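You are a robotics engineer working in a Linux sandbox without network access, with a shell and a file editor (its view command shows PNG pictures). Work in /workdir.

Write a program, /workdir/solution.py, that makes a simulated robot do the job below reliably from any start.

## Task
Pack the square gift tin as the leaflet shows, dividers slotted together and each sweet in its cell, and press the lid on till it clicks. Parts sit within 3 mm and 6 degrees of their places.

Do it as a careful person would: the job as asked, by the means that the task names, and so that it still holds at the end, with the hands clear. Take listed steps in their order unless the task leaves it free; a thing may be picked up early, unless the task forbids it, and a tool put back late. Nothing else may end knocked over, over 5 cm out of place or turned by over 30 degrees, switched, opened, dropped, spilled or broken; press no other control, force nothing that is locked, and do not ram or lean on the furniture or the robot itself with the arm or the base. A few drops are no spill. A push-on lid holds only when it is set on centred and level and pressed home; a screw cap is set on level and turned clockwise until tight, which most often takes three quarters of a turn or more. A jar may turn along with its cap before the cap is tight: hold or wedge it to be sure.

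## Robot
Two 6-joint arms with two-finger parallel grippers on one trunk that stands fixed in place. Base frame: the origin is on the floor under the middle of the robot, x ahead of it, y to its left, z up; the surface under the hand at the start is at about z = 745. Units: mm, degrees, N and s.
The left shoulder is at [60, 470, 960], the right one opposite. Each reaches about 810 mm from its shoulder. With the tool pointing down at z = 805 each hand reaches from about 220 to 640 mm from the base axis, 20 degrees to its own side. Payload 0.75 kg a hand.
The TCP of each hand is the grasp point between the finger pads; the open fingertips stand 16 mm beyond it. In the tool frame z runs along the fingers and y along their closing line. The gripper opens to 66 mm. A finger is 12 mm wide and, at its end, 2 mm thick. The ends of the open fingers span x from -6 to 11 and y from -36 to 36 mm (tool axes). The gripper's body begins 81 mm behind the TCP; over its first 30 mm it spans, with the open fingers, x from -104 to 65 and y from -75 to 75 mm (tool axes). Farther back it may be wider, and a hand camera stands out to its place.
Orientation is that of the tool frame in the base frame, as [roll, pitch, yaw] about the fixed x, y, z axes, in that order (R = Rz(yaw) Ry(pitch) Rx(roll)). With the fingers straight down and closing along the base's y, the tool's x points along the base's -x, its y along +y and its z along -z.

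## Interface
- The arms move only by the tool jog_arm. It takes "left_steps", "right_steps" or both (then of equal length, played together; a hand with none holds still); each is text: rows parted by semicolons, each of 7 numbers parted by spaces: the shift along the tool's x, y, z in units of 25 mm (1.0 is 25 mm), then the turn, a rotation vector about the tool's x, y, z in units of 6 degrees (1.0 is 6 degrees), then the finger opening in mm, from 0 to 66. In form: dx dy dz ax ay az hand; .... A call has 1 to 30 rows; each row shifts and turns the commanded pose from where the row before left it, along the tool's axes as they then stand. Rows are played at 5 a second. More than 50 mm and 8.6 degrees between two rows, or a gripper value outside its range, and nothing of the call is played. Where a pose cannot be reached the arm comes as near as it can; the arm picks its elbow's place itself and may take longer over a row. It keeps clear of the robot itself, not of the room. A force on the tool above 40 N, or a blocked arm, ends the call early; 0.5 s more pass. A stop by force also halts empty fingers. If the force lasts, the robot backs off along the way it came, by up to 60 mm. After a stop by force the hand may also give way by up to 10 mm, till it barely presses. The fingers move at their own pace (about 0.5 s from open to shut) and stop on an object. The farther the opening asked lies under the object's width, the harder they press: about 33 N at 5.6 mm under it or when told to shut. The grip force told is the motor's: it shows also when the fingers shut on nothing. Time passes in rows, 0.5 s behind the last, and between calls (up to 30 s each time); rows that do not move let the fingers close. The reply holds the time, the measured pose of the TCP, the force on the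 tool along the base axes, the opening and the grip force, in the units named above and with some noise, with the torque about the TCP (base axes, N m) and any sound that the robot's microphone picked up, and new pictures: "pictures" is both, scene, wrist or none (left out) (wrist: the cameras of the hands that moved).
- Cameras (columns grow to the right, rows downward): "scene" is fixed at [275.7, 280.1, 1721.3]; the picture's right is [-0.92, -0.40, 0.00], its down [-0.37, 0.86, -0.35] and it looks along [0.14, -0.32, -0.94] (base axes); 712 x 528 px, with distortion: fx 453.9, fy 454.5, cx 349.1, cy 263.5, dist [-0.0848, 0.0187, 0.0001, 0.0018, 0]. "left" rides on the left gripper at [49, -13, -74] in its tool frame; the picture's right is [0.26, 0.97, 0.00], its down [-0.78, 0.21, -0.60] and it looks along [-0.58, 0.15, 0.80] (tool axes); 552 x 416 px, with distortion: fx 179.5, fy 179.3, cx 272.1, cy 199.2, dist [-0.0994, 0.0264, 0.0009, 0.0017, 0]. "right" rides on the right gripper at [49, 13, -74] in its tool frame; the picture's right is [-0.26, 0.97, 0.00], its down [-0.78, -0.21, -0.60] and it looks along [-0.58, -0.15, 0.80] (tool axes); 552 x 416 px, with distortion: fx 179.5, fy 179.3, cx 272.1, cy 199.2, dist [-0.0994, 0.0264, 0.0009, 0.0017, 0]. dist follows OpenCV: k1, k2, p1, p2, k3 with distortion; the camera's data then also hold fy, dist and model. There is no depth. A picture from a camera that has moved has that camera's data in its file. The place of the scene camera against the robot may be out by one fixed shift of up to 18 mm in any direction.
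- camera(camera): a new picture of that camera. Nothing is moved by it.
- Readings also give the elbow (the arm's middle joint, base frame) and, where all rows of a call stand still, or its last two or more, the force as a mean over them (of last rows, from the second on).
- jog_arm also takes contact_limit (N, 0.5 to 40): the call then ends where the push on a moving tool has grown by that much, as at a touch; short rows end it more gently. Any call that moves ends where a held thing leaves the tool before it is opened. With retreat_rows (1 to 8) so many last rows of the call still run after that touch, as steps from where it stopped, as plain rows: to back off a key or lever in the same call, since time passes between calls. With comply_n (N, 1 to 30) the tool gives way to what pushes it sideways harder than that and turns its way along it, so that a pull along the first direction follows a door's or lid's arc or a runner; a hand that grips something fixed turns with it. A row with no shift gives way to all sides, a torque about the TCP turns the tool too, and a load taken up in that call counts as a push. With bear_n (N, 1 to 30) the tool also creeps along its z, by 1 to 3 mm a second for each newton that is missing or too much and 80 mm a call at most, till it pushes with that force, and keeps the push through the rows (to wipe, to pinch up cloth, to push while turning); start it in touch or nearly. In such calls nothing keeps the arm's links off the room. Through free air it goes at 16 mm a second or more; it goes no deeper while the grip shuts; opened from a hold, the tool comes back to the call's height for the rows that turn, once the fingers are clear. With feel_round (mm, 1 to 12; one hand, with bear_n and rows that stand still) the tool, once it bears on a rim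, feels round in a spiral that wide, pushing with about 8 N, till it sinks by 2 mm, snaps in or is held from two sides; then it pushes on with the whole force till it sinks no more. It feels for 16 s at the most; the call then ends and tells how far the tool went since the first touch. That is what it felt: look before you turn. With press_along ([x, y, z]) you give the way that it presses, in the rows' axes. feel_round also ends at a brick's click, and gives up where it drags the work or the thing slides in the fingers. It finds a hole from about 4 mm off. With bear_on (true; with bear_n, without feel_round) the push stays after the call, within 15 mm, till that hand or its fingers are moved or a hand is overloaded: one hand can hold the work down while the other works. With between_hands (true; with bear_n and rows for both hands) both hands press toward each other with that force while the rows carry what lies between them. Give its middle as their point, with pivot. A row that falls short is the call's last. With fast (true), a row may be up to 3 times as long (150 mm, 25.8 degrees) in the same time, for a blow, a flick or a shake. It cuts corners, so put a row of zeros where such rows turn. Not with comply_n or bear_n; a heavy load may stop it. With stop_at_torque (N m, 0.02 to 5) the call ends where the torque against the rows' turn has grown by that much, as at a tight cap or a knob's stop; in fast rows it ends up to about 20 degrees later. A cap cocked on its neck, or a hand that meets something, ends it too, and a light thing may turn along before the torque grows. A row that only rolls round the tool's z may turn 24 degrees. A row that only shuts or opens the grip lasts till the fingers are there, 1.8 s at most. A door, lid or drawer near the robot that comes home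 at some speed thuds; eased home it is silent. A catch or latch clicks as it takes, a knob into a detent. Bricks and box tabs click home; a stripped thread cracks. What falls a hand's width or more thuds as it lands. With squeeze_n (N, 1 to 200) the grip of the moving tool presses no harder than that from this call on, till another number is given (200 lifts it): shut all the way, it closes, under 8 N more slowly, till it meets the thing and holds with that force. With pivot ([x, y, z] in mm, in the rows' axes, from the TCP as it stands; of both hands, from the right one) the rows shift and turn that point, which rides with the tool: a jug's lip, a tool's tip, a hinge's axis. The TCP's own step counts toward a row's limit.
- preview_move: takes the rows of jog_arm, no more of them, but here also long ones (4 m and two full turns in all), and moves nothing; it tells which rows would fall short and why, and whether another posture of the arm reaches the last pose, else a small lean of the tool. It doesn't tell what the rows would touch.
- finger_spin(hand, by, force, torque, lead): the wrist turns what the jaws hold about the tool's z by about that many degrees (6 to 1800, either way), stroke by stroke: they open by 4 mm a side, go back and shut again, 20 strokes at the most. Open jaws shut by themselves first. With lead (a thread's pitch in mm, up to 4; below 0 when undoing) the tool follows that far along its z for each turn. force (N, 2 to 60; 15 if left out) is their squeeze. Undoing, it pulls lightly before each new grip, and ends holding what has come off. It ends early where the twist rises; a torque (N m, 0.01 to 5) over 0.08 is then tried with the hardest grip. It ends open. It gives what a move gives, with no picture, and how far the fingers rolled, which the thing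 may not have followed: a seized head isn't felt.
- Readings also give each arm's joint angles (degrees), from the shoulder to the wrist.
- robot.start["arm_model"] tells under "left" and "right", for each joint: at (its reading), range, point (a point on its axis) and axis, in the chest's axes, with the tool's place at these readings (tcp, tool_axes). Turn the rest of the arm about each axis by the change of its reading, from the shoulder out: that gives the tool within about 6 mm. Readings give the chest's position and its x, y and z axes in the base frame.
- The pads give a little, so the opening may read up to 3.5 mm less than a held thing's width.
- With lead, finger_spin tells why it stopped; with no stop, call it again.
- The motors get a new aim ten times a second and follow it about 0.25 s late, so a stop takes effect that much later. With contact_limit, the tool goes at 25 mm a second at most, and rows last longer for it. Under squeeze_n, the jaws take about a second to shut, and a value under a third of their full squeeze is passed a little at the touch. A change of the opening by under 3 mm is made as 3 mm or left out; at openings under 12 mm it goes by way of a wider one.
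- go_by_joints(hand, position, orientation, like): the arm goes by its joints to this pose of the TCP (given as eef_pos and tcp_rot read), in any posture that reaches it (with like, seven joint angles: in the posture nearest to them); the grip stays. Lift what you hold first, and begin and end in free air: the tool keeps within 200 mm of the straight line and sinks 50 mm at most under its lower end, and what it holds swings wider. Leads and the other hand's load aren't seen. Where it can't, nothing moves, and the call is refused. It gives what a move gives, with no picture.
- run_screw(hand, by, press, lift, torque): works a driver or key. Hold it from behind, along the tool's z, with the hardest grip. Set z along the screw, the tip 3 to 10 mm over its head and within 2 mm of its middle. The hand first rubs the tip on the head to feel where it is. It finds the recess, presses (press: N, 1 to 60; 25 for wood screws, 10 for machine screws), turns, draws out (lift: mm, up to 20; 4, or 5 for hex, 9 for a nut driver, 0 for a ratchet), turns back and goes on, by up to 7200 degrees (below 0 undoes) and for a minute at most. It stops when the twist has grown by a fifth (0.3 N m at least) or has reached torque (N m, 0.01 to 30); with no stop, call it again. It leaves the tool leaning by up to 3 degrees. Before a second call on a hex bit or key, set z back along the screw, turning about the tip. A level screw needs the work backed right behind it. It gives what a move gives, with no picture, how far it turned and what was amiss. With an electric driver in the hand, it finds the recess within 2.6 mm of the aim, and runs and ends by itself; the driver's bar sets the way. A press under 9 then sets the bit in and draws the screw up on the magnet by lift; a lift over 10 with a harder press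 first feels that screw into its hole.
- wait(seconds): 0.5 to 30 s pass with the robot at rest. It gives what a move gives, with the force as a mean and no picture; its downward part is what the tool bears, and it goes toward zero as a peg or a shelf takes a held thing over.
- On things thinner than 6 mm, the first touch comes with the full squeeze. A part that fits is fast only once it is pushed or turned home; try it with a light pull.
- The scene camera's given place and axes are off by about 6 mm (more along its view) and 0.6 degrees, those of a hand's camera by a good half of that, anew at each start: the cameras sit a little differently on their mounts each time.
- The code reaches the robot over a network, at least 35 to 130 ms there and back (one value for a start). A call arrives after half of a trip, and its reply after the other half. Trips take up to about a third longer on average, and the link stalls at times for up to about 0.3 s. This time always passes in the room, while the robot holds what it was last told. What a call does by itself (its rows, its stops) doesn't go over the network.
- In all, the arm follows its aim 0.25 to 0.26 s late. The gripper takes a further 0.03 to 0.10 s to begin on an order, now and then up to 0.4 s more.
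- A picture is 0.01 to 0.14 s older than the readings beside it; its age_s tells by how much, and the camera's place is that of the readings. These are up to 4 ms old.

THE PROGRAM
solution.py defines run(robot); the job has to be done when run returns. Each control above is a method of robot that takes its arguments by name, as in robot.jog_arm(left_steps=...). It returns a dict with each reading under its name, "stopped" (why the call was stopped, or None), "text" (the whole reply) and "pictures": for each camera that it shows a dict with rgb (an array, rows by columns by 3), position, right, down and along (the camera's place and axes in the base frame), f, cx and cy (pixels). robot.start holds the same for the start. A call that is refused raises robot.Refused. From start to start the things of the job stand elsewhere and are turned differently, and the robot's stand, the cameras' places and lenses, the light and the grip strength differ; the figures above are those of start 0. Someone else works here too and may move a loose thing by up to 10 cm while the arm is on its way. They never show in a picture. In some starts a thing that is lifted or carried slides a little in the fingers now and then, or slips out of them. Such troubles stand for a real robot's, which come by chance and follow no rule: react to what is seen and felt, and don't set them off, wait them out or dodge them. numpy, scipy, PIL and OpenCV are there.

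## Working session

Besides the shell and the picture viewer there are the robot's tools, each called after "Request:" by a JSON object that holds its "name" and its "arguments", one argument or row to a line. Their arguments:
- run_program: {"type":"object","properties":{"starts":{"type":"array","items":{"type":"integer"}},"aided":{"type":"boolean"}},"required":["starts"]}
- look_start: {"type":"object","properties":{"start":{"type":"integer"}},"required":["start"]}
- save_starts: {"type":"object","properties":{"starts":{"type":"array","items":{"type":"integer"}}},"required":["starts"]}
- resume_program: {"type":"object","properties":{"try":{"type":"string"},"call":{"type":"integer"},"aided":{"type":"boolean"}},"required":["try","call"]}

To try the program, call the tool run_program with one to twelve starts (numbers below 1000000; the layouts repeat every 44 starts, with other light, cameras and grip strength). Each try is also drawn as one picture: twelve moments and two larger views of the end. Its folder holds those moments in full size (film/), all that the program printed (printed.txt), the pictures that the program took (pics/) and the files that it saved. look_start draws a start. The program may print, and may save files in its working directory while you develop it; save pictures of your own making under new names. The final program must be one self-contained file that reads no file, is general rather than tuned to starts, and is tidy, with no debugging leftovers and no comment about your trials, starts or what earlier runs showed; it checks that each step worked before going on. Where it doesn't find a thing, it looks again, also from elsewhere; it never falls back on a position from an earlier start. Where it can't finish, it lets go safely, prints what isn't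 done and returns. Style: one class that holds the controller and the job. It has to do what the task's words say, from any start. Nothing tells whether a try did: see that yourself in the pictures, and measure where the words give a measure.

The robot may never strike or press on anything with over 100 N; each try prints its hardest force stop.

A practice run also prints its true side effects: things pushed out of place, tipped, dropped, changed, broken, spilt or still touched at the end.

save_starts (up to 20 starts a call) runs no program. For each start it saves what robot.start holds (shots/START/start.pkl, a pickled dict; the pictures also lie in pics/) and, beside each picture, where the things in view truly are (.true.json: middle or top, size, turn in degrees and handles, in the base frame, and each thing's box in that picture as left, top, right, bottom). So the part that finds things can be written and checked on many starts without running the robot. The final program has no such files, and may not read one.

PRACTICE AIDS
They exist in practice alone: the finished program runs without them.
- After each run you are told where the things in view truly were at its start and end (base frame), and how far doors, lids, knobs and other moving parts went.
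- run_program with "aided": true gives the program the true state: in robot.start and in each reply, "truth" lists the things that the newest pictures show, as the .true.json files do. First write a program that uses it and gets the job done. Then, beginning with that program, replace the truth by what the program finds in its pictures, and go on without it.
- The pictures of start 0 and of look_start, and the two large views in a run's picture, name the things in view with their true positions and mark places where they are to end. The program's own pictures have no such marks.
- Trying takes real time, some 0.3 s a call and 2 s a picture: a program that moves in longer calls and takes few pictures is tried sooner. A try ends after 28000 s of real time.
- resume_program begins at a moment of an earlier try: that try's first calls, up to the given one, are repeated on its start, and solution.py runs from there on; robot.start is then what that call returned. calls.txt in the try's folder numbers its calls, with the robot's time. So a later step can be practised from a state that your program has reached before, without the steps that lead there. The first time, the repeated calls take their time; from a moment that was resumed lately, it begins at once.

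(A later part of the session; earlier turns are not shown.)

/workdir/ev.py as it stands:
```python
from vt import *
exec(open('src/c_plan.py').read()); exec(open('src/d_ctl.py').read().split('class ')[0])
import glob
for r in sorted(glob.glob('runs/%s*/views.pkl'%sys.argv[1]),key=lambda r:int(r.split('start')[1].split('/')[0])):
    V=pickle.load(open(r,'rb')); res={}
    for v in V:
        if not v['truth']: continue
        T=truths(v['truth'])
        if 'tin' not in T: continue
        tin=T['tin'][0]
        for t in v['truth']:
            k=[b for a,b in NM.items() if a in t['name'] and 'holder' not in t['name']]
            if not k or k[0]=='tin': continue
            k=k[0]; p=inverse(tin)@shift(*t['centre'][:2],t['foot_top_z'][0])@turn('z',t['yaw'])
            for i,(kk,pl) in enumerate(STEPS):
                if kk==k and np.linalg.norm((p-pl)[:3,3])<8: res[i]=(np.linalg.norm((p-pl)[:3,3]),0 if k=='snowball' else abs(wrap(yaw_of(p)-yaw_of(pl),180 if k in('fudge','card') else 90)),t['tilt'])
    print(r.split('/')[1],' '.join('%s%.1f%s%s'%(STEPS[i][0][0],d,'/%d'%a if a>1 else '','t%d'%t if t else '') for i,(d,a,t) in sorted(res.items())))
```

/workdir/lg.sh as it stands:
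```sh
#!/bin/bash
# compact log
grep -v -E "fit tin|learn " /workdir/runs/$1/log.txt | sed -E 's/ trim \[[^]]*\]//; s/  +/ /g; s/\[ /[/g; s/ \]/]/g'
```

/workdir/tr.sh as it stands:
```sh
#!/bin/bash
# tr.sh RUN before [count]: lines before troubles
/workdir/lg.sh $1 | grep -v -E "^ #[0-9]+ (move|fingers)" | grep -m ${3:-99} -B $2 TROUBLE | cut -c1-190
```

Request:
{"name": "run_program", "arguments": {
  "starts": [32,76,120,185,178,77,78,79,83,84,81,85],
  "aided": true
}}

```text
start 32: the program ran to its end; ended at 509 s after 226 calls; force stops 0; side effects: none; picture: runs/039_start32/film.png
truly, at the start (base frame, mm): square gift tin middle [545.0, -46.0, 772.0], turned 175.0 degrees; card divider middle [280.0, 141.0, 767.0], turned -94.0 degrees; card divider middle [320.0, 138.0, 767.0], turned -94.0 degrees; card divider middle [360.0, 135.0, 767.0], turned -94.0 degrees; card divider middle [400.0, 132.0, 767.0], turned -94.0 degrees; pecan fudge square middle [351.0, -253.0, 762.0], turned -102.0 degrees; pecan fudge square middle [406.0, -350.0, 762.0], turned -95.0 degrees; pecan fudge square middle [478.0, -264.0, 762.0], turned -88.0 degrees; pecan fudge square middle [467.0, -384.0, 762.0], turned -102.0 degrees; snowball cookie middle [345.0, -313.0, 765.0], turned -95.0 degrees; snowball cookie middle [412.0, -287.0, 765.0], turned -88.0 degrees; snowball cookie middle [473.0, -324.0, 765.0], turned -102.0 degrees; snowball cookie middle [534.0, -362.0, 765.0], turned -95.0 degrees; blondie square middle [340.0, -372.0, 758.0], turned -88.0 degrees; blondie square middle [539.0, -298.0, 758.0], turned -102.0 degrees; square tin lid middle [543.0, 292.0, 767.0], turned 93.0 degrees
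truly, at the end (base frame, mm): square gift tin middle [321.0, -64.0, 772.0], turned -180.0 degrees; card divider middle [321.0, -34.0, 763.0], turned 0.0 degrees; card divider middle [321.0, 142.0, 767.0], turned -94.0 degrees; card divider middle [360.0, 135.0, 767.0], turned -94.0 degrees; card divider middle [400.0, 132.0, 767.0], turned -94.0 degrees; pecan fudge square middle [351.0, -253.0, 762.0], turned -102.0 degrees; pecan fudge square middle [406.0, -350.0, 762.0], turned -95.0 degrees; pecan fudge square middle [478.0, -264.0, 762.0], turned -88.0 degrees; pecan fudge square middle [467.0, -384.0, 762.0], turned -102.0 degrees; snowball cookie middle [345.0, -313.0, 765.0], turned -95.0 degrees; snowball cookie middle [412.0, -287.0, 765.0], turned -88.0 degrees; snowball cookie middle [473.0, -324.0, 765.0], turned -102.0 degrees; snowball cookie middle [534.0, -362.0, 765.0], turned -95.0 degrees; blondie square middle [340.0, -372.0, 758.0], turned -88.0 degrees; blondie square middle [539.0, -298.0, 758.0], turned -102.0 degrees; square tin lid middle [543.0, 292.0, 767.0], turned 93.0 degrees
#195 Trying again: the left arm's move ended early (left hand out of reach, approached as far as the arm can).
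#198 Trying again: the right arm's move ended early (right hand out of reach, approached as far as the arm can).
#200 Trying again: the right arm's move ended early (right hand out of reach, approached as far as the arm can).
#202 Trying again: the right arm's move ended early (right hand out of reach, approached as far as the arm can).
#204 Trying again: the right arm's move ended early (right hand out of reach, approached as far as the arm can).
#206 Trying again: the right arm's move ended early (right hand out of reach, approached as far as the arm can).
Not done: card, card, card, blondie, blondie, fudge, fudge, fudge, fudge, snowball, snowball, snowball, snowball, lid (the right arm's move ended early (right hand out of reach, approached as far as the arm can)).
calls 226 sim 509 real 622

start 76: the program ran to its end; ended at 490 s after 220 calls; force stops 0; side effects: none; picture: runs/039_start76/film.png
truly, at the start (base frame, mm): square gift tin middle [545.0, -46.0, 772.0], turned 175.0 degrees; card divider middle [280.0, 141.0, 767.0], turned -94.0 degrees; card divider middle [320.0, 138.0, 767.0], turned -94.0 degrees; card divider middle [360.0, 135.0, 767.0], turned -94.0 degrees; card divider middle [400.0, 132.0, 767.0], turned -94.0 degrees; pecan fudge square middle [351.0, -253.0, 762.0], turned -102.0 degrees; pecan fudge square middle [406.0, -350.0, 762.0], turned -95.0 degrees; pecan fudge square middle [478.0, -264.0, 762.0], turned -88.0 degrees; pecan fudge square middle [468.0, -384.0, 762.0], turned -102.0 degrees; snowball cookie middle [345.0, -313.0, 765.0], turned -95.0 degrees; snowball cookie middle [412.0, -286.0, 765.0], turned -88.0 degrees; snowball cookie middle [473.0, -324.0, 765.0], turned -102.0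 degrees; snowball cookie middle [534.0, -362.0, 765.0], turned -95.0 degrees; blondie square middle [340.0, -372.0, 758.0], turned -88.0 degrees; blondie square middle [540.0, -298.0, 758.0], turned -102.0 degrees; square tin lid middle [542.0, 292.0, 767.0], turned 93.0 degrees
truly, at the end (base frame, mm): square gift tin middle [322.0, -68.0, 772.0], turned -180.0 degrees; card divider middle [322.0, -39.0, 763.0], turned 0.0 degrees; card divider middle [320.0, 138.0, 767.0], turned -94.0 degrees; card divider middle [360.0, 135.0, 767.0], turned -94.0 degrees; card divider middle [400.0, 132.0, 767.0], turned -94.0 degrees; pecan fudge square middle [351.0, -253.0, 762.0], turned -102.0 degrees; pecan fudge square middle [406.0, -350.0, 762.0], turned -95.0 degrees; pecan fudge square middle [478.0, -264.0, 762.0], turned -88.0 degrees; pecan fudge square middle [468.0, -384.0, 762.0], turned -102.0 degrees; snowball cookie middle [345.0, -313.0, 765.0], turned -95.0 degrees; snowball cookie middle [412.0, -286.0, 765.0], turned -88.0 degrees; snowball cookie middle [473.0, -324.0, 765.0], turned -102.0 degrees; snowball cookie middle [534.0, -362.0, 765.0], turned -95.0 degrees; blondie square middle [340.0, -372.0, 758.0], turned -88.0 degrees; blondie square middle [540.0, -298.0, 758.0], turned -102.0 degrees; square tin lid middle [542.0, 292.0, 767.0], turned 93.0 degrees
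#191 Trying again: the left arm's move ended early (left hand out of reach, approached as far as the arm can).
#194 Trying again: the right arm's move ended early (right hand out of reach, approached as far as the arm can).
#196 Trying again: the right arm's move ended early (right hand out of reach, approached as far as the arm can).
#198 Trying again: the right arm's move ended early (right hand out of reach, approached as far as the arm can).
#200 Trying again: the right arm's move ended early (right hand out of reach, approached as far as the arm can).
#202 Trying again: the right arm's move ended early (right hand out of reach, approached as far as the arm can).
Not done: card, card, card, blondie, blondie, fudge, fudge, fudge, fudge, snowball, snowball, snowball, snowball, lid (the right arm's move ended early (right hand out of reach, approached as far as the arm can)).
calls 220 sim 490 real 592

start 120: the program ran to its end; ended at 484 s after 211 calls; force stops 0; side effects: none; picture: runs/039_start120/film.png
truly, at the start (base frame, mm): square gift tin middle [545.0, -46.0, 772.0], turned 175.0 degrees; card divider middle [280.0, 141.0, 767.0], turned -94.0 degrees; card divider middle [320.0, 138.0, 767.0], turned -94.0 degrees; card divider middle [360.0, 135.0, 767.0], turned -94.0 degrees; card divider middle [400.0, 132.0, 767.0], turned -94.0 degrees; pecan fudge square middle [351.0, -253.0, 762.0], turned -102.0 degrees; pecan fudge square middle [406.0, -350.0, 762.0], turned -95.0 degrees; pecan fudge square middle [478.0, -264.0, 762.0], turned -88.0 degrees; pecan fudge square middle [467.0, -384.0, 762.0], turned -102.0 degrees; snowball cookie middle [345.0, -313.0, 765.0], turned -95.0 degrees; snowball cookie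 middle [412.0, -287.0, 765.0], turned -88.0 degrees; snowball cookie middle [473.0, -324.0, 765.0], turned -102.0 degrees; snowball cookie middle [534.0, -362.0, 765.0], turned -95.0 degrees; blondie square middle [340.0, -372.0, 758.0], turned -88.0 degrees; blondie square middle [539.0, -298.0, 758.0], turned -102.0 degrees; square tin lid middle [543.0, 292.0, 767.0], turned 93.0 degrees
truly, at the end (base frame, mm): square gift tin middle [323.0, -66.0, 772.0], turned 180.0 degrees; card divider middle [280.0, 140.0, 767.0], turned -95.0 degrees; card divider middle [323.0, -36.0, 763.0], turned 0.0 degrees; card divider middle [360.0, 135.0, 767.0], turned -94.0 degrees; card divider middle [400.0, 132.0, 767.0], turned -94.0 degrees; pecan fudge square middle [351.0, -253.0, 762.0], turned -102.0 degrees; pecan fudge square middle [406.0, -350.0, 762.0], turned -95.0 degrees; pecan fudge square middle [478.0, -264.0, 762.0], turned -88.0 degrees; pecan fudge square middle [467.0, -384.0, 762.0], turned -102.0 degrees; snowball cookie middle [345.0, -313.0, 765.0], turned -95.0 degrees; snowball cookie middle [412.0, -287.0, 765.0], turned -88.0 degrees; snowball cookie middle [473.0, -324.0, 765.0], turned -102.0 degrees; snowball cookie middle [534.0, -362.0, 765.0], turned -95.0 degrees; blondie square middle [340.0, -372.0, 758.0], turned -88.0 degrees; blondie square middle [539.0, -298.0, 758.0], turned -102.0 degrees; square tin lid middle [543.0, 292.0, 767.0], turned 93.0 degrees
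#187 Trying again: the left arm's move ended early (left hand out of reach, approached as far as the arm can).
#190 Trying again: the right arm's move ended early (right hand out of reach, approached as far as the arm can).
#192 Trying again: the right arm's move ended early (right hand out of reach, approached as far as the arm can).
#194 Trying again: the right arm's move ended early (right hand out of reach, approached as far as the arm can).
#196 Trying again: the right arm's move ended early (right hand out of reach, approached as far as the arm can).
#198 Trying again: the right arm's move ended early (right hand out of reach, approached as far as the arm can).
Not done: card, card, card, blondie, blondie, fudge, fudge, fudge, fudge, snowball, snowball, snowball, snowball, lid (the right arm's move ended early (right hand out of reach, approached as far as the arm can)).
calls 211 sim 484 real 611

start 185: the program ran to its end; ended at 1307 s after 708 calls; force stops 0; side effects: none; picture: runs/039_start185/film.png
truly, at the start (base frame, mm): square gift tin middle [427.0, -123.0, 772.0], turned -91.0 degrees; card divider middle [288.0, 194.0, 767.0], turned -87.0 degrees; card divider middle [327.0, 196.0, 767.0], turned -87.0 degrees; card divider middle [367.0, 198.0, 767.0], turned -87.0 degrees; card divider middle [407.0, 200.0, 767.0], turned -87.0 degrees; pecan fudge square middle [410.0, -321.0, 762.0], turned -92.0 degrees; pecan fudge square middle [481.0, -407.0, 762.0], turned -85.0 degrees; pecan fudge square middle [537.0, -310.0, 762.0], turned -78.0 degrees; pecan fudge square middle [548.0, -429.0, 762.0], turned -92.0 degrees; snowball cookie middle [415.0, -381.0, 765.0], turned -85.0 degrees; snowball cookie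 middle [476.0, -343.0, 765.0], turned -78.0 degrees; snowball cookie middle [542.0, -370.0, 765.0], turned -92.0 degrees; snowball cookie middle [609.0, -396.0, 765.0], turned -85.0 degrees; blondie square middle [420.0, -440.0, 758.0], turned -78.0 degrees; blondie square middle [603.0, -332.0, 758.0], turned -92.0 degrees; square tin lid middle [543.0, 118.0, 767.0], turned -88.0 degrees
truly, at the end (base frame, mm): square gift tin middle [324.0, -6.0, 772.0], turned -89.0 degrees; square tin lid middle [324.0, -6.0, 808.0], turned -89.0 degrees; green gumdrop middle [362.0, 456.0, 770.0], turned -90.0 degrees; lollipop middle [482.0, 462.0, 781.0], turned -90.0 degrees; red gumdrop middle [422.0, 456.0, 770.0], turned -90.0 degrees; yellow gumdrop middle [392.0, 504.0, 770.0], turned -90.0 degrees; candy board middle [462.0, 480.0, 754.0], turned -90.0 degrees; lollipop middle [547.0, 462.0, 781.0], turned -90.0 degrees; green tree cookie middle [402.0, 600.0, 788.0], turned -90.0 degrees; peppermint stick middle [514.0, 505.0, 768.0], turned -90.0 degrees; green tree cookie middle [452.0, 600.0, 788.0], turned -90.0 degrees; oblong serving dish middle [511.0, -372.0, 750.0], turned -85.0 degrees; white tree cookie middle [502.0, 600.0, 796.0], turned -90.0 degrees; short slotted holder middle [477.0, 600.0, 753.0], turned -90.0 degrees; white tree cookie middle [552.0, 600.0, 796.0], turned -90.0 degrees; divider holder middle [347.0, 197.0, 753.0], turned -87.0 degrees
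#660 Trying again: the lid is not where it was.
The tin is packed and its lid has clicked.
calls 708 sim 1307 real 1773

start 178: the program ran to its end; ended at 1500 s after 788 calls; force stops 0; side effects: none; picture: runs/039_start178/film.png
truly, at the start (base frame, mm): square gift tin middle [470.0, 125.0, 772.0], turned -92.0 degrees; card divider middle [346.0, 358.0, 767.0], turned -106.0 degrees; card divider middle [385.0, 347.0, 767.0], turned -106.0 degrees; card divider middle [423.0, 336.0, 767.0], turned -106.0 degrees; card divider middle [461.0, 324.0, 767.0], turned -106.0 degrees; pecan fudge square middle [330.0, -105.0, 762.0], turned -78.0 degrees; pecan fudge square middle [420.0, -172.0, 762.0], turned -71.0 degrees; pecan fudge square middle [452.0, -64.0, 762.0], turned -64.0 degrees; pecan fudge square middle [490.0, -178.0, 762.0], turned -78.0 degrees; snowball cookie middle [350.0, -162.0, 765.0], turned -71.0 degrees; snowball cookie middle [400.0, -111.0, 765.0], turned -64.0 degrees; snowball cookie middle [471.0, -121.0, 765.0], turned -78.0 degrees; snowball cookie middle [542.0, -131.0, 765.0], turned -71.0 degrees; blondie square middle [369.0, -219.0, 758.0], turned -64.0 degrees; blondie square middle [521.0, -71.0, 758.0], turned -78.0 degrees; square tin lid middle [698.0, 427.0, 767.0], turned -160.0 degrees
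truly, at the end (base frame, mm): square gift tin middle [333.0, 95.0, 772.0], turned -90.0 degrees; square tin lid middle [333.0, 95.0, 808.0], turned -180.0 degrees; divider holder middle [403.0, 341.0, 753.0], turned -106.0 degrees; green gumdrop middle [362.0, 656.0, 770.0], turned -90.0 degrees; lollipop middle [482.0, 662.0, 781.0], turned -90.0 degrees; red gumdrop middle [422.0, 656.0, 770.0], turned -90.0 degrees; lollipop middle [547.0, 662.0, 781.0], turned -90.0 degrees; yellow gumdrop middle [392.0, 704.0, 770.0], turned -90.0 degrees; candy board middle [462.0, 680.0, 754.0], turned -90.0 degrees; peppermint stick middle [514.0, 705.0, 768.0], turned -90.0 degrees; oblong serving dish middle [441.0, -132.0, 750.0], turned -71.0 degrees; green tree cookie middle [452.0, 800.0, 788.0], turned -90.0 degrees
The tin is packed and its lid has clicked.
calls 788 sim 1500 real 2066

start 77: the program ran to its end; ended at 1505 s after 821 calls; force stops 0; side effects: none; picture: runs/039_start77/film.png
truly, at the start (base frame, mm): square gift tin middle [585.0, 72.0, 772.0], turned -88.0 degrees; card divider middle [413.0, 261.0, 767.0], turned -78.0 degrees; card divider middle [452.0, 269.0, 767.0], turned -78.0 degrees; card divider middle [491.0, 277.0, 767.0], turned -78.0 degrees; card divider middle [531.0, 285.0, 767.0], turned -78.0 degrees; pecan fudge square middle [416.0, -118.0, 762.0], turned -94.0 degrees; pecan fudge square middle [484.0, -207.0, 762.0], turned -87.0 degrees; pecan fudge square middle [544.0, -112.0, 762.0], turned -80.0 degrees; pecan fudge square middle [549.0, -232.0, 762.0], turned -94.0 degrees; snowball cookie middle [419.0, -178.0, 765.0], turned -87.0 degrees; snowball cookie middle [481.0, -143.0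, 765.0], turned -80.0 degrees; snowball cookie middle [546.0, -172.0, 765.0], turned -94.0 degrees; snowball cookie middle [612.0, -201.0, 765.0], turned -87.0 degrees; blondie square middle [421.0, -238.0, 758.0], turned -80.0 degrees; blondie square middle [609.0, -137.0, 758.0], turned -94.0 degrees; square tin lid middle [675.0, 318.0, 767.0], turned -90.0 degrees
truly, at the end (base frame, mm): square gift tin middle [418.0, 50.0, 772.0], turned -85.0 degrees; square tin lid middle [418.0, 50.0, 808.0], turned -85.0 degrees; green gumdrop middle [462.0, 606.0, 770.0], turned -90.0 degrees; divider holder middle [472.0, 273.0, 753.0], turned -78.0 degrees; red gumdrop middle [522.0, 606.0, 770.0], turned -90.0 degrees; yellow gumdrop middle [492.0, 654.0, 770.0], turned -90.0 degrees; lollipop middle [582.0, 612.0, 781.0], turned -90.0 degrees; candy board middle [562.0, 630.0, 754.0], turned -90.0 degrees; oblong serving dish middle [515.0, -173.0, 750.0], turned -87.0 degrees; lollipop middle [647.0, 612.0, 781.0], turned -90.0 degrees; peppermint stick middle [614.0, 655.0, 768.0], turned -90.0 degrees; green tree cookie middle [502.0, 750.0, 788.0], turned -90.0 degrees; green tree cookie middle [552.0, 750.0, 788.0], turned -90.0 degrees
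The tin is packed and its lid has clicked.
calls 821 sim 1505 real 2121

start 78: the program ran to its end; ended at 1358 s after 727 calls; force stops 0; side effects: none; picture: runs/039_start78/film.png
truly, at the start (base frame, mm): square gift tin middle [464.0, -58.0, 772.0], turned -72.0 degrees; card divider middle [382.0, 205.0, 767.0], turned -95.0 degrees; card divider middle [422.0, 202.0, 767.0], turned -95.0 degrees; card divider middle [462.0, 198.0, 767.0], turned -95.0 degrees; card divider middle [502.0, 195.0, 767.0], turned -95.0 degrees; pecan fudge square middle [410.0, -290.0, 762.0], turned -86.0 degrees; pecan fudge square middle [490.0, -368.0, 762.0], turned -79.0 degrees; pecan fudge square middle [535.0, -265.0, 762.0], turned -72.0 degrees; pecan fudge square middle [559.0, -383.0, 762.0], turned -86.0 degrees; snowball cookie middle [421.0, -349.0, 765.0], turned -79.0 degrees; snowball cookie middle [478.0, -305.0, 765.0], turned -72.0 degrees; snowball cookie middle [547.0, -324.0, 765.0], turned -86.0 degrees; snowball cookie middle [616.0, -343.0, 765.0], turned -79.0 degrees; blondie square middle [433.0, -408.0, 758.0], turned -72.0 degrees; blondie square middle [604.0, -280.0, 758.0], turned -86.0 degrees; square tin lid middle [709.0, 326.0, 767.0], turned -147.0 degrees
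truly, at the end (base frame, mm): square gift tin middle [409.0, 3.0, 772.0], turned -92.0 degrees; square tin lid middle [409.0, 3.0, 808.0], turned 178.0 degrees; green gumdrop middle [462.0, 506.0, 770.0], turned -90.0 degrees; red gumdrop middle [522.0, 506.0, 770.0], turned -90.0 degrees; yellow gumdrop middle [492.0, 554.0, 770.0], turned -90.0 degrees; lollipop middle [582.0, 512.0, 781.0], turned -90.0 degrees; oblong serving dish middle [516.0, -330.0, 750.0], turned -79.0 degrees; candy board middle [562.0, 530.0, 754.0], turned -90.0 degrees; divider holder middle [442.0, 200.0, 753.0], turned -95.0 degrees; green tree cookie middle [502.0, 650.0, 788.0], turned -90.0 degrees; lollipop middle [647.0, 512.0, 781.0], turned -90.0 degrees; peppermint stick middle [614.0, 555.0, 768.0], turned -90.0 degrees; green tree cookie middle [552.0, 650.0, 788.0], turned -90.0 degrees; white tree cookie middle [602.0, 650.0, 796.0], turned -90.0 degrees; short slotted holder middle [577.0, 650.0, 753.0], turned -90.0 degrees; white tree cookie middle [652.0, 650.0, 796.0], turned -90.0 degrees
The tin is packed and its lid has clicked.
calls 727 sim 1358 real 1817

start 79: the program ran to its end; ended at 1344 s after 723 calls; force stops 0; side effects: none; picture: runs/039_start79/film.png
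truly, at the start (base frame, mm): 
truly, at the end (base frame, mm): square gift tin middle [370.0, 23.0, 772.0], turned -178.0 degrees; square tin lid middle [370.0, 23.0, 808.0], turned -88.0 degrees; green gumdrop middle [412.0, 556.0, 770.0], turned -90.0 degrees; divider holder middle [403.0, 289.0, 753.0], turned -109.0 degrees; red gumdrop middle [472.0, 556.0, 770.0], turned -90.0 degrees; lollipop middle [532.0, 562.0, 781.0], turned -90.0 degrees; yellow gumdrop middle [442.0, 604.0, 770.0], turned -90.0 degrees; oblong serving dish middle [500.0, -286.0, 750.0], turned -78.0 degrees; candy board middle [512.0, 580.0, 754.0], turned -90.0 degrees; lollipop middle [597.0, 562.0, 781.0], turned -90.0 degrees; peppermint stick middle [564.0, 605.0, 768.0], turned -90.0 degrees; green tree cookie middle [452.0, 700.0, 788.0], turned -90.0 degrees; green tree cookie middle [502.0, 700.0, 788.0], turned -90.0 degrees; white tree cookie middle [552.0, 700.0, 796.0], turned -90.0 degrees; short slotted holder middle [527.0, 700.0, 753.0], turned -90.0 degrees; white tree cookie middle [602.0, 700.0, 796.0], turned -90.0 degrees
The tin is packed and its lid has clicked.
calls 723 sim 1344 real 1799

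start 83: the program ran to its end; ended at 1373 s after 735 calls; force stops 0; side effects: none; picture: runs/039_start83/film.png
truly, at the start (base frame, mm): 
truly, at the end (base frame, mm): square gift tin middle [344.0, 0.0, 772.0], turned -89.0 degrees; square tin lid middle [344.0, 0.0, 808.0], turned 91.0 degrees; divider holder middle [353.0, 316.0, 753.0], turned -104.0 degrees; green gumdrop middle [362.0, 606.0, 770.0], turned -90.0 degrees; lollipop middle [482.0, 612.0, 781.0], turned -90.0 degrees; red gumdrop middle [422.0, 606.0, 770.0], turned -90.0 degrees; yellow gumdrop middle [392.0, 654.0, 770.0], turned -90.0 degrees; lollipop middle [547.0, 612.0, 781.0], turned -90.0 degrees; candy board middle [462.0, 630.0, 754.0], turned -90.0 degrees; oblong serving dish middle [508.0, -232.0, 750.0], turned -82.0 degrees; peppermint stick middle [514.0, 655.0, 768.0], turned -90.0 degrees; green tree cookie middle [402.0, 750.0, 788.0], turned -90.0 degrees; green tree cookie middle [452.0, 750.0, 788.0], turned -90.0 degrees; white tree cookie middle [502.0, 750.0, 796.0], turned -90.0 degrees; short slotted holder middle [477.0, 750.0, 753.0], turned -90.0 degrees; white tree cookie middle [552.0, 750.0, 796.0], turned -90.0 degrees
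The tin is packed and its lid has clicked.
calls 735 sim 1373 real 1853

start 84: the program ran to its end; ended at 1406 s after 740 calls; force stops 0; side effects: none; picture: runs/039_start84/film.png
truly, at the start (base frame, mm): square gift tin middle [488.0, -91.0, 772.0], turned -174.0 degrees; card divider middle [412.0, 194.0, 767.0], turned -93.0 degrees; card divider middle [452.0, 192.0, 767.0], turned -93.0 degrees; card divider middle [492.0, 190.0, 767.0], turned -93.0 degrees; card divider middle [532.0, 188.0, 767.0], turned -93.0 degrees; pecan fudge square middle [487.0, -264.0, 762.0], turned -99.0 degrees; pecan fudge square middle [549.0, -357.0, 762.0], turned -92.0 degrees; pecan fudge square middle [615.0, -267.0, 762.0], turned -85.0 degrees; pecan fudge square middle [612.0, -387.0, 762.0], turned -99.0 degrees; snowball cookie middle [485.0, -324.0, 765.0], turned -92.0 degrees; snowball cookie middle [550.0, -294.0, 765.0], turned -85.0 degrees; snowball cookie middle [613.0, -327.0, 765.0], turned -99.0 degrees; snowball cookie middle [676.0, -361.0, 765.0], turned -92.0 degrees; blondie square middle [484.0, -384.0, 758.0], turned -85.0 degrees; blondie square middle [678.0, -297.0, 758.0], turned -99.0 degrees; square tin lid middle [667.0, 230.0, 767.0], turned -90.0 degrees
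truly, at the end (base frame, mm): square gift tin middle [406.0, 6.0, 772.0], turned -179.0 degrees; square tin lid middle [406.0, 6.0, 808.0], turned -89.0 degrees; green gumdrop middle [462.0, 506.0, 770.0], turned -90.0 degrees; red gumdrop middle [522.0, 506.0, 770.0], turned -90.0 degrees; yellow gumdrop middle [492.0, 554.0, 770.0], turned -90.0 degrees; lollipop middle [582.0, 512.0, 781.0], turned -90.0 degrees; candy board middle [562.0, 530.0, 754.0], turned -90.0 degrees; green tree cookie middle [502.0, 650.0, 788.0], turned -90.0 degrees; oblong serving dish middle [581.0, -326.0, 750.0], turned -92.0 degrees; lollipop middle [647.0, 512.0, 781.0], turned -90.0 degrees; divider holder middle [471.0, 192.0, 753.0], turned -94.0 degrees; green tree cookie middle [552.0, 650.0, 788.0], turned -90.0 degrees; peppermint stick middle [614.0, 555.0, 768.0], turned -90.0 degrees; white tree cookie middle [602.0, 650.0, 796.0], turned -90.0 degrees; short slotted holder middle [577.0, 650.0, 753.0], turned -90.0 degrees; white tree cookie middle [652.0, 650.0, 796.0], turned -90.0 degrees
The tin is packed and its lid has clicked.
calls 740 sim 1406 real 1953

start 81: the program ran to its end; ended at 1540 s after 799 calls; force stops 0; side effects: none; picture: runs/039_start81/film.png
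truly, at the start (base frame, mm): square gift tin middle [529.0, 2.0, 772.0], turned -86.0 degrees; card divider middle [388.0, 318.0, 767.0], turned -91.0 degrees; card divider middle [428.0, 318.0, 767.0], turned -91.0 degrees; card divider middle [468.0, 317.0, 767.0], turned -91.0 degrees; card divider middle [508.0, 317.0, 767.0], turned -91.0 degrees; pecan fudge square middle [483.0, -212.0, 762.0], turned -107.0 degrees; pecan fudge square middle [531.0, -313.0, 762.0], turned -100.0 degrees; pecan fudge square middle [610.0, -233.0, 762.0], turned -93.0 degrees; pecan fudge square middle [590.0, -352.0, 762.0], turned -107.0 degrees; snowball cookie middle [473.0, -271.0, 765.0], turned -100.0 degrees; snowball cookie middle [542.0, -250.0, 765.0], turned -93.0 degrees; snowball cookie middle [600.0, -293.0, 765.0], turned -107.0 degrees; snowball cookie middle [657.0, -335.0, 765.0], turned -100.0 degrees; blondie square middle [463.0, -330.0, 758.0], turned -93.0 degrees; blondie square middle [668.0, -272.0, 758.0], turned -107.0 degrees; square tin lid middle [668.0, 287.0, 767.0], turned -93.0 degrees
truly, at the end (base frame, mm): square gift tin middle [404.0, 22.0, 772.0], turned -91.0 degrees; square tin lid middle [404.0, 22.0, 808.0], turned -91.0 degrees; green gumdrop middle [462.0, 556.0, 770.0], turned -90.0 degrees; divider holder middle [448.0, 318.0, 753.0], turned -91.0 degrees; red gumdrop middle [522.0, 556.0, 770.0], turned -90.0 degrees; yellow gumdrop middle [492.0, 604.0, 770.0], turned -90.0 degrees; lollipop middle [582.0, 562.0, 781.0], turned -90.0 degrees; candy board middle [562.0, 580.0, 754.0], turned -90.0 degrees; oblong serving dish middle [568.0, -287.0, 750.0], turned -100.0 degrees; lollipop middle [647.0, 562.0, 781.0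], turned -90.0 degrees; green tree cookie middle [502.0, 700.0, 788.0], turned -90.0 degrees; peppermint stick middle [614.0, 605.0, 768.0], turned -90.0 degrees; green tree cookie middle [552.0, 700.0, 788.0], turned -90.0 degrees; white tree cookie middle [602.0, 700.0, 796.0], turned -90.0 degrees; short slotted holder middle [577.0, 700.0, 753.0], turned -90.0 degrees
#75 Trying again: the tin is not where it was.
The tin is packed and its lid has clicked.
calls 799 sim 1539 real 2169

start 85: the program ran to its end; ended at 1385 s after 745 calls; force stops 0; side effects: none; picture: runs/039_start85/film.png
truly, at the start (base frame, mm): square gift tin middle [486.0, 94.0, 772.0], turned -119.0 degrees; card divider middle [314.0, 363.0, 767.0], turned -93.0 degrees; card divider middle [354.0, 361.0, 767.0], turned -93.0 degrees; card divider middle [394.0, 359.0, 767.0], turned -93.0 degrees; card divider middle [433.0, 357.0, 767.0], turned -93.0 degrees; pecan fudge square middle [365.0, -197.0, 762.0], turned -73.0 degrees; pecan fudge square middle [460.0, -255.0, 762.0], turned -66.0 degrees; pecan fudge square middle [482.0, -145.0, 762.0], turned -59.0 degrees; pecan fudge square middle [530.0, -255.0, 762.0], turned -73.0 degrees; snowball cookie middle [389.0, -252.0, 765.0], turned -66.0 degrees; snowball cookie middle [434.0, -197.0, 765.0], turned -59.0 degrees; snowball cookie middle [506.0, -200.0, 765.0], turned -73.0 degrees; snowball cookie middle [577.0, -204.0, 765.0], turned -66.0 degrees; blondie square middle [413.0, -307.0, 758.0], turned -59.0 degrees; blondie square middle [552.0, -145.0, 758.0], turned -73.0 degrees; square tin lid middle [604.0, 423.0, 767.0], turned -36.0 degrees
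truly, at the end (base frame, mm): square gift tin middle [337.0, -11.0, 772.0], turned -87.0 degrees; square tin lid middle [337.0, -11.0, 808.0], turned -87.0 degrees; divider holder middle [369.0, 360.0, 753.0], turned -93.0 degrees; green gumdrop middle [362.0, 606.0, 770.0], turned -90.0 degrees; lollipop middle [482.0, 612.0, 781.0], turned -90.0 degrees; red gumdrop middle [422.0, 606.0, 770.0], turned -90.0 degrees; yellow gumdrop middle [392.0, 654.0, 770.0], turned -90.0 degrees; lollipop middle [547.0, 612.0, 781.0], turned -90.0 degrees; candy board middle [462.0, 630.0, 754.0], turned -90.0 degrees; oblong serving dish middle [477.0, -213.0, 750.0], turned -66.0 degrees; peppermint stick middle [514.0, 655.0, 768.0], turned -90.0 degrees; green tree cookie middle [402.0, 750.0, 788.0], turned -90.0 degrees; green tree cookie middle [452.0, 750.0, 788.0], turned -90.0 degrees; white tree cookie middle [502.0, 750.0, 796.0], turned -90.0 degrees; short slotted holder middle [477.0, 750.0, 753.0], turned -90.0 degrees; white tree cookie middle [552.0, 750.0, 796.0], turned -90.0 degrees
#569 Trying again: the snowball is not where it was.
The tin is packed and its lid has clicked.
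calls 745 sim 1385 real 1818
```

```bash
cd /workdir; grep -n "PICK\|TROUBLE\|drew" runs/039_start32/log.txt | head; ./tr.sh 039_start32 22 2 | cut -c1-260 | head -70
```

```text
113:  PICK right tin [544. -46.] [544. -46.] cost 2.1 lean 4 roll 0 0 yaw -5 turn 0 notch 0.00
133:  drew tin [544.42 -45.92] 174.9 -> [324.42 -65.92] 180.0 edge 241.23359728189223
200:  PICK left card [280. 141.] [  0. -30.] cost 2.2 lean 4 roll 0 0 yaw -95 turn 0 notch 0.84
278:  PICK right card [320. 138.] [ 0. 30.] cost 10.3 lean 24 roll 0 0 yaw 85 turn 180 notch 0.78
293:TROUBLE the left arm's move ended early (left hand out of reach, approached as far as the arm can)
296:TROUBLE the right arm's move ended early (right hand out of reach, approached as far as the arm can)
298:TROUBLE the right arm's move ended early (right hand out of reach, approached as far as the arm can)
300:TROUBLE the right arm's move ended early (right hand out of reach, approached as far as the arm can)
302:TROUBLE the right arm's move ended early (right hand out of reach, approached as far as the arm can)
304:TROUBLE the right arm's move ended early (right hand out of reach, approached as far as the arm can)
 fit card [47, 48] at [320.8 -32.6 791.] -0.7 d [0.3 -0.2 0. 0.1 -0.3 -0.1] n 116 0.84
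 follow card in tin [0.19 -30.59 45.8] [-0.18 -1.35 179.47] tip [-0.64 0.41 18.24]
 OFFSET card [0. -30. 4.] [-0.19 0.59 41.8 -0.19 -1.35 -0.53]
 fit card [49, 50] at [320.3 -32.6 782.4] -0.3 d [-0.4 0.2 -1.1 0. 0.1 -0.3] n 119 0.85
 follow card in tin [0.36 -30.66 36.9] [0.01 -0.08 -179.77] tip [-0.5 0.19 19.33]
 OFFSET card [0. -30. 4.] [-0.36 0.66 32.9 0.01 -0.08 0.23]
 fit card [51, 52] at [320.6 -33.3 773.5] -0.3 d [-0.1 -0. 1.6 0.1 0. 0.] n 108 0.84
 follow card in tin [-1.13 -30.14 28.17] [-0.07 0.06 179.84] tip [-0.76 0.24 17.71]
 OFFSET card [0. -30. 4.] [1.13 0.14 24.17 -0.07 0.06 -0.16]
 fit card [53, 54] at [320. -33.9 781.9] -0.3 d [0.7 -0.2 -1.4 0. -0.1 -0.3] n 120 0.85
 follow card in tin [-0.09 -30.43 36.42] [-0. -0.18 -179.94] tip [-0.26 0.4 19.06]
 OFFSET card [0. -30. 4.] [0.09 0.43 32.42 -0. -0.18 0.06]
 fit card [55, 56] at [319.7 -34.1 771.4] -0.4 d [0.2 0. 1.5 0.1 0. 0.] n 108 0.77
 follow card in tin [0.01 -30.16 25.92] [0.14 0.06 179.81] tip [-0.41 0.41 17.54]
 OFFSET card [0. -30. 4.] [-0.01 0.16 21.92 0.14 0.06 -0.19]
 fit card [57, 58] at [319.8 -34.4 748.7] -0.3 d [0. 0.2 -0.2 0.1 0. 0.] n 91 0.63
 follow card in tin [-0.22 -30.15 3.24] [-0.4 -0.1 179.69] tip [-0.43 0.27 17.77]
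 OFFSET card [0. -30. 4.] [0.22 0.15 -0.76 -0.4 -0.1 -0.31]
SNAP 181 ('card', array([0., 30., 4.])) t 428
 PICK right card [320. 138.] [0. 30.] cost 10.3 lean 24 roll 0 0 yaw 85 turn 180 notch 0.78
 fit card [59] at [318.1 137.1 752.8] 85.9 d [-0.8 1.7 -0. -0. 0. 0.4] n 54 1.00
 #195 jog_arm {'left hand out of reach, approached as far as the arm can': 'row 13 (row 13: the arm would meet the other arm; short by 5.0 mm and 0.0 degrees)'} 
TROUBLE the left arm's move ended early (left hand out of reach, approached as far as the arm can)
 #198 jog_arm {'right hand out of reach, approached as far as the arm can': 'row 1 (row 1: the arm would meet the other arm; short by 21.0 mm and 1.0 degrees)'} 
TROUBLE the right arm's move ended early (right hand out of reach, approached as far as the arm can)
```

View /workdir/runs/039_start32/film.png

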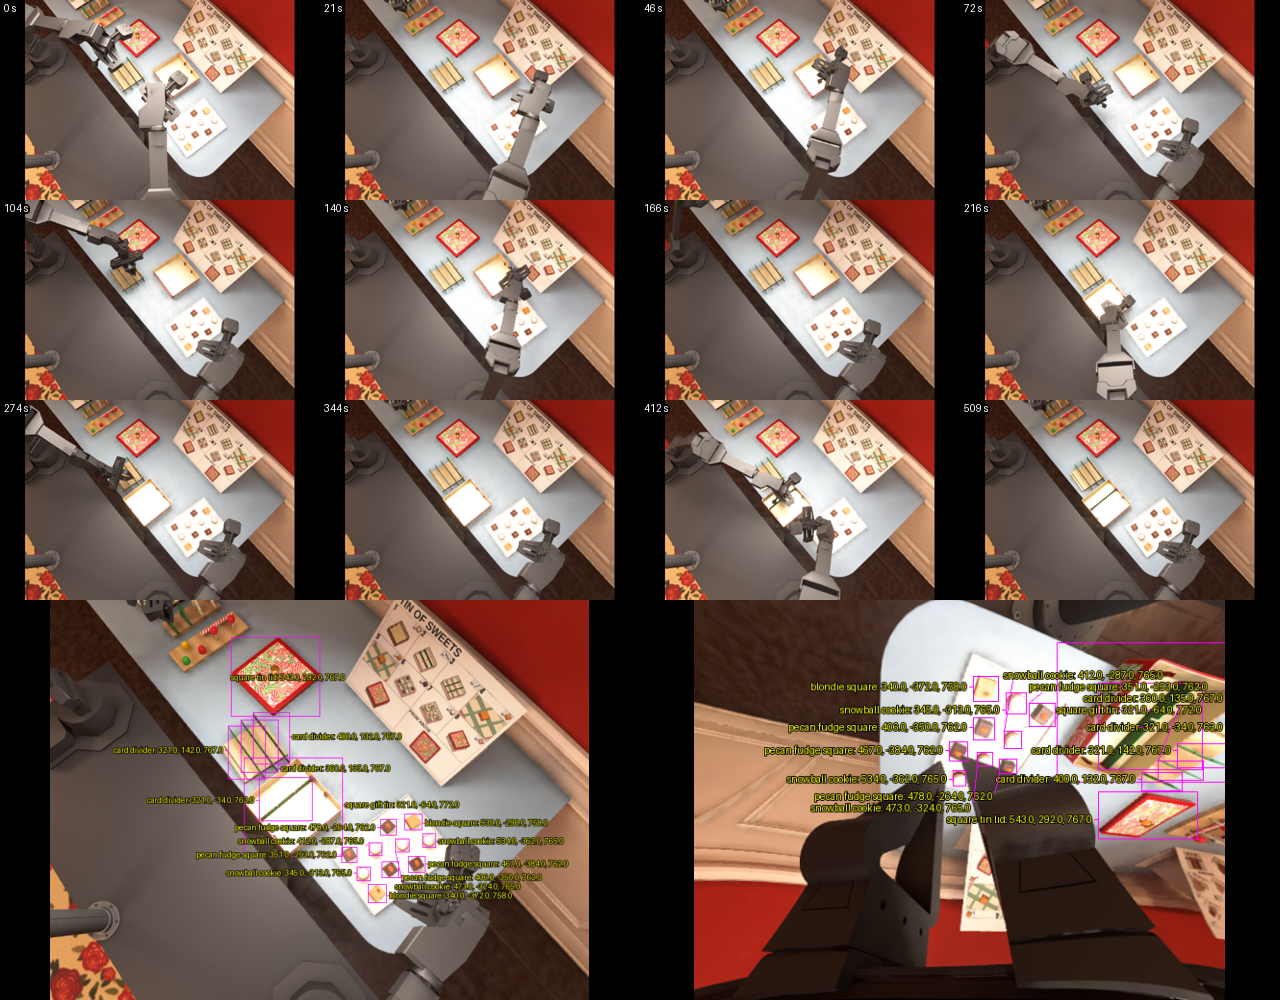

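```bash
cd /workdir && grep -l "meet the other arm" runs/*/log.txt; grep -h "out of reach" runs/0[23]*/log.txt | grep "^   #" | sed 's/.*(row [0-9]*: //; s/; short.*//' | sort | uniq -c; grep -h "PICK right card\|PICK right lid\|PICK left tin" runs/0[23]*/log.txt | head -20; grep -H "PICK left card.*lean \(16\|2.\|3.\)\|PICK left card.*cost [12][0-9]\." runs/0[23]*/log.txt | head; python ev.py 039 | cut -c1-230
```

```text
runs/039_start120/log.txt
runs/039_start32/log.txt
runs/039_start76/log.txt
     21 the arm would meet the other arm
  PICK left tin [546.  40.] [546.  40.] cost 2.2 lean 4 roll 0 0 yaw 28 turn 0
  PICK left tin [465. 117.] [465. 117.] cost 0.8 lean 0 roll 0 0 yaw -3 turn 0
  PICK left tin [477.  55.] [477.  55.] cost 1.2 lean 0 roll 0 0 yaw 1 turn 0
  PICK left tin [453.  72.] [453.  72.] cost 0.9 lean 0 roll 0 0 yaw -104 turn 0
  PICK left tin [524.  38.] [524.  38.] cost 1.9 lean 4 roll 0 0 yaw 9 turn 0
  PICK left tin [506.  70.] [506.  70.] cost 1.3 lean 0 roll 0 0 yaw 6 turn 0
  PICK left tin [383.  28.] [383.  28.] cost 1.0 lean 0 roll 0 0 yaw 2 turn 0
  PICK left tin [424.  41.] [424.  41.] cost 1.0 lean 0 roll 0 0 yaw -9 turn 0
  PICK left tin [527.  56.] [527.  56.] cost 1.8 lean 4 roll 0 0 yaw 6 turn 0
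  PICK left tin [413. 157.] [413. 157.] cost 0.7 lean 0 roll 0 0 yaw -26 turn 0
  PICK left tin [409.  35.] [409.  35.] cost 1.0 lean 0 roll 0 0 yaw -7 turn 0
  PICK left tin [491. 103.] [491. 103.] cost 1.1 lean 0 roll 0 0 yaw 37 turn 0
  PICK left tin [453.  72.] [453.  72.] cost 0.9 lean 0 roll 0 0 yaw -104 turn 0
  PICK left tin [453.  84.] [453.  84.] cost 1.0 lean 0 roll 0 0 yaw 25 turn 0
  PICK left tin [524.  37.] [524.  37.] cost 1.9 lean 4 roll 0 0 yaw 9 turn 0
  PICK left tin [506.  70.] [506.  70.] cost 1.3 lean 0 roll 0 0 yaw 6 turn 0
  PICK left tin [493. 111.] [493. 111.] cost 1.2 lean 0 roll 0 0 yaw 39 turn 0 notch 0.00
  PICK left tin [403. 130.] [403. 130.] cost 0.7 lean 0 roll 0 0 yaw -32 turn 0 notch 0.00
  PICK left tin [491.  39.] [491.  39.] cost 1.2 lean 0 roll 0 0 yaw 17 turn 0 notch 0.00
  PICK left tin [436.  79.] [436.  79.] cost 0.9 lean 0 roll 0 0 yaw 30 turn 0 notch 0.00
runs/024_start53/log.txt:  PICK left card [285. 193.] [  0. -30.] cost 5.2 lean 16 roll 0 0 yaw -87 turn 0 notch 1.33
runs/028_start97/log.txt:  PICK left card [325. 194.] [  0. -30.] cost 5.7 lean 16 roll 0 0 yaw -87 turn 0 notch 1.21
runs/028_start97/log.txt:  PICK left card [365. 200.] [-30.   0.] cost 21.8 lean 32 roll 0 0 yaw -88 turn 0 notch 0.03
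runs/030_start141/log.txt:  PICK left card [285. 191.] [  0. -30.] cost 5.7 lean 16 roll 0 0 yaw -87 turn 0 notch 1.06
runs/030_start141/log.txt:  PICK left card [362. 195.] [-30.   0.] cost 20.5 lean 32 roll 0 0 yaw -86 turn 0 notch 0.12
runs/039_start84/log.txt:  PICK left card [536. 189.] [30.  0.] cost 5.6 lean 16 roll 0 0 yaw -94 turn 0 notch 0.25
039_start32 c0.0
039_start76 c1.0
039_start77 c1.1 c0.6 c0.6t179 c0.4/1t180 b0.0 b1.4 f1.5 f1.1 f1.1 f0.5 s0.3 s1.5 s0.8 s1.2 l1.8
039_start78 c1.0 c1.0t1 c0.1t180 c1.0t180 b0.0 b2.2 f0.9 f2.1 f1.1 f0.1 s0.1 s2.2 s1.5 s0.9 l1.5
039_start79 c1.0 c1.0 c1.0t177 c1.0t178 b0.0/1 b1.0 f1.1 f0.1 f0.1 f0.1 s1.1 s0.1 s1.1 s1.4 l1.5
039_start81 c1.1 c0.5 c0.5t180 c1.1t180 b0.0 b0.0 f1.0 f0.1 f0.1 f1.0 s1.0 s1.4 s1.4 s0.0 l1.8
039_start83 c0.5 c0.5 c0.5t179 c0.5t179 b1.0 b1.4 f1.1 f2.2 f0.1 f1.0 s1.0 s1.0 s1.0 s0.0 l1.5
039_start84 c0.5 c0.5 c0.5/1t177 c0.5t178 b1.4 b1.0 f0.9 f1.5 f0.1 f1.5/1 s1.0 s1.0 s2.3 s2.2 l1.5
039_start85 c0.6 c0.4 c0.6t180 c0.4t180 b1.0 b0.0 f0.2 f1.1 f0.8 f0.2 s0.2 s1.4 s1.1 s0.2 l1.8
039_start120 c0.0
039_start178 c0.0 c0.0 c1.0t180 c1.0t180 b1.4 b0.0 f1.4 f2.2 f1.0 f1.0 s0.0 s0.0 s1.0 s0.0 l1.5
039_start185 c1.1 c0.5 c1.1t180 c0.5t178 b0.0 b1.0 f2.9 f1.0 f0.1 f1.3 s1.4 s1.0 s1.4 s0.0 l1.5
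```

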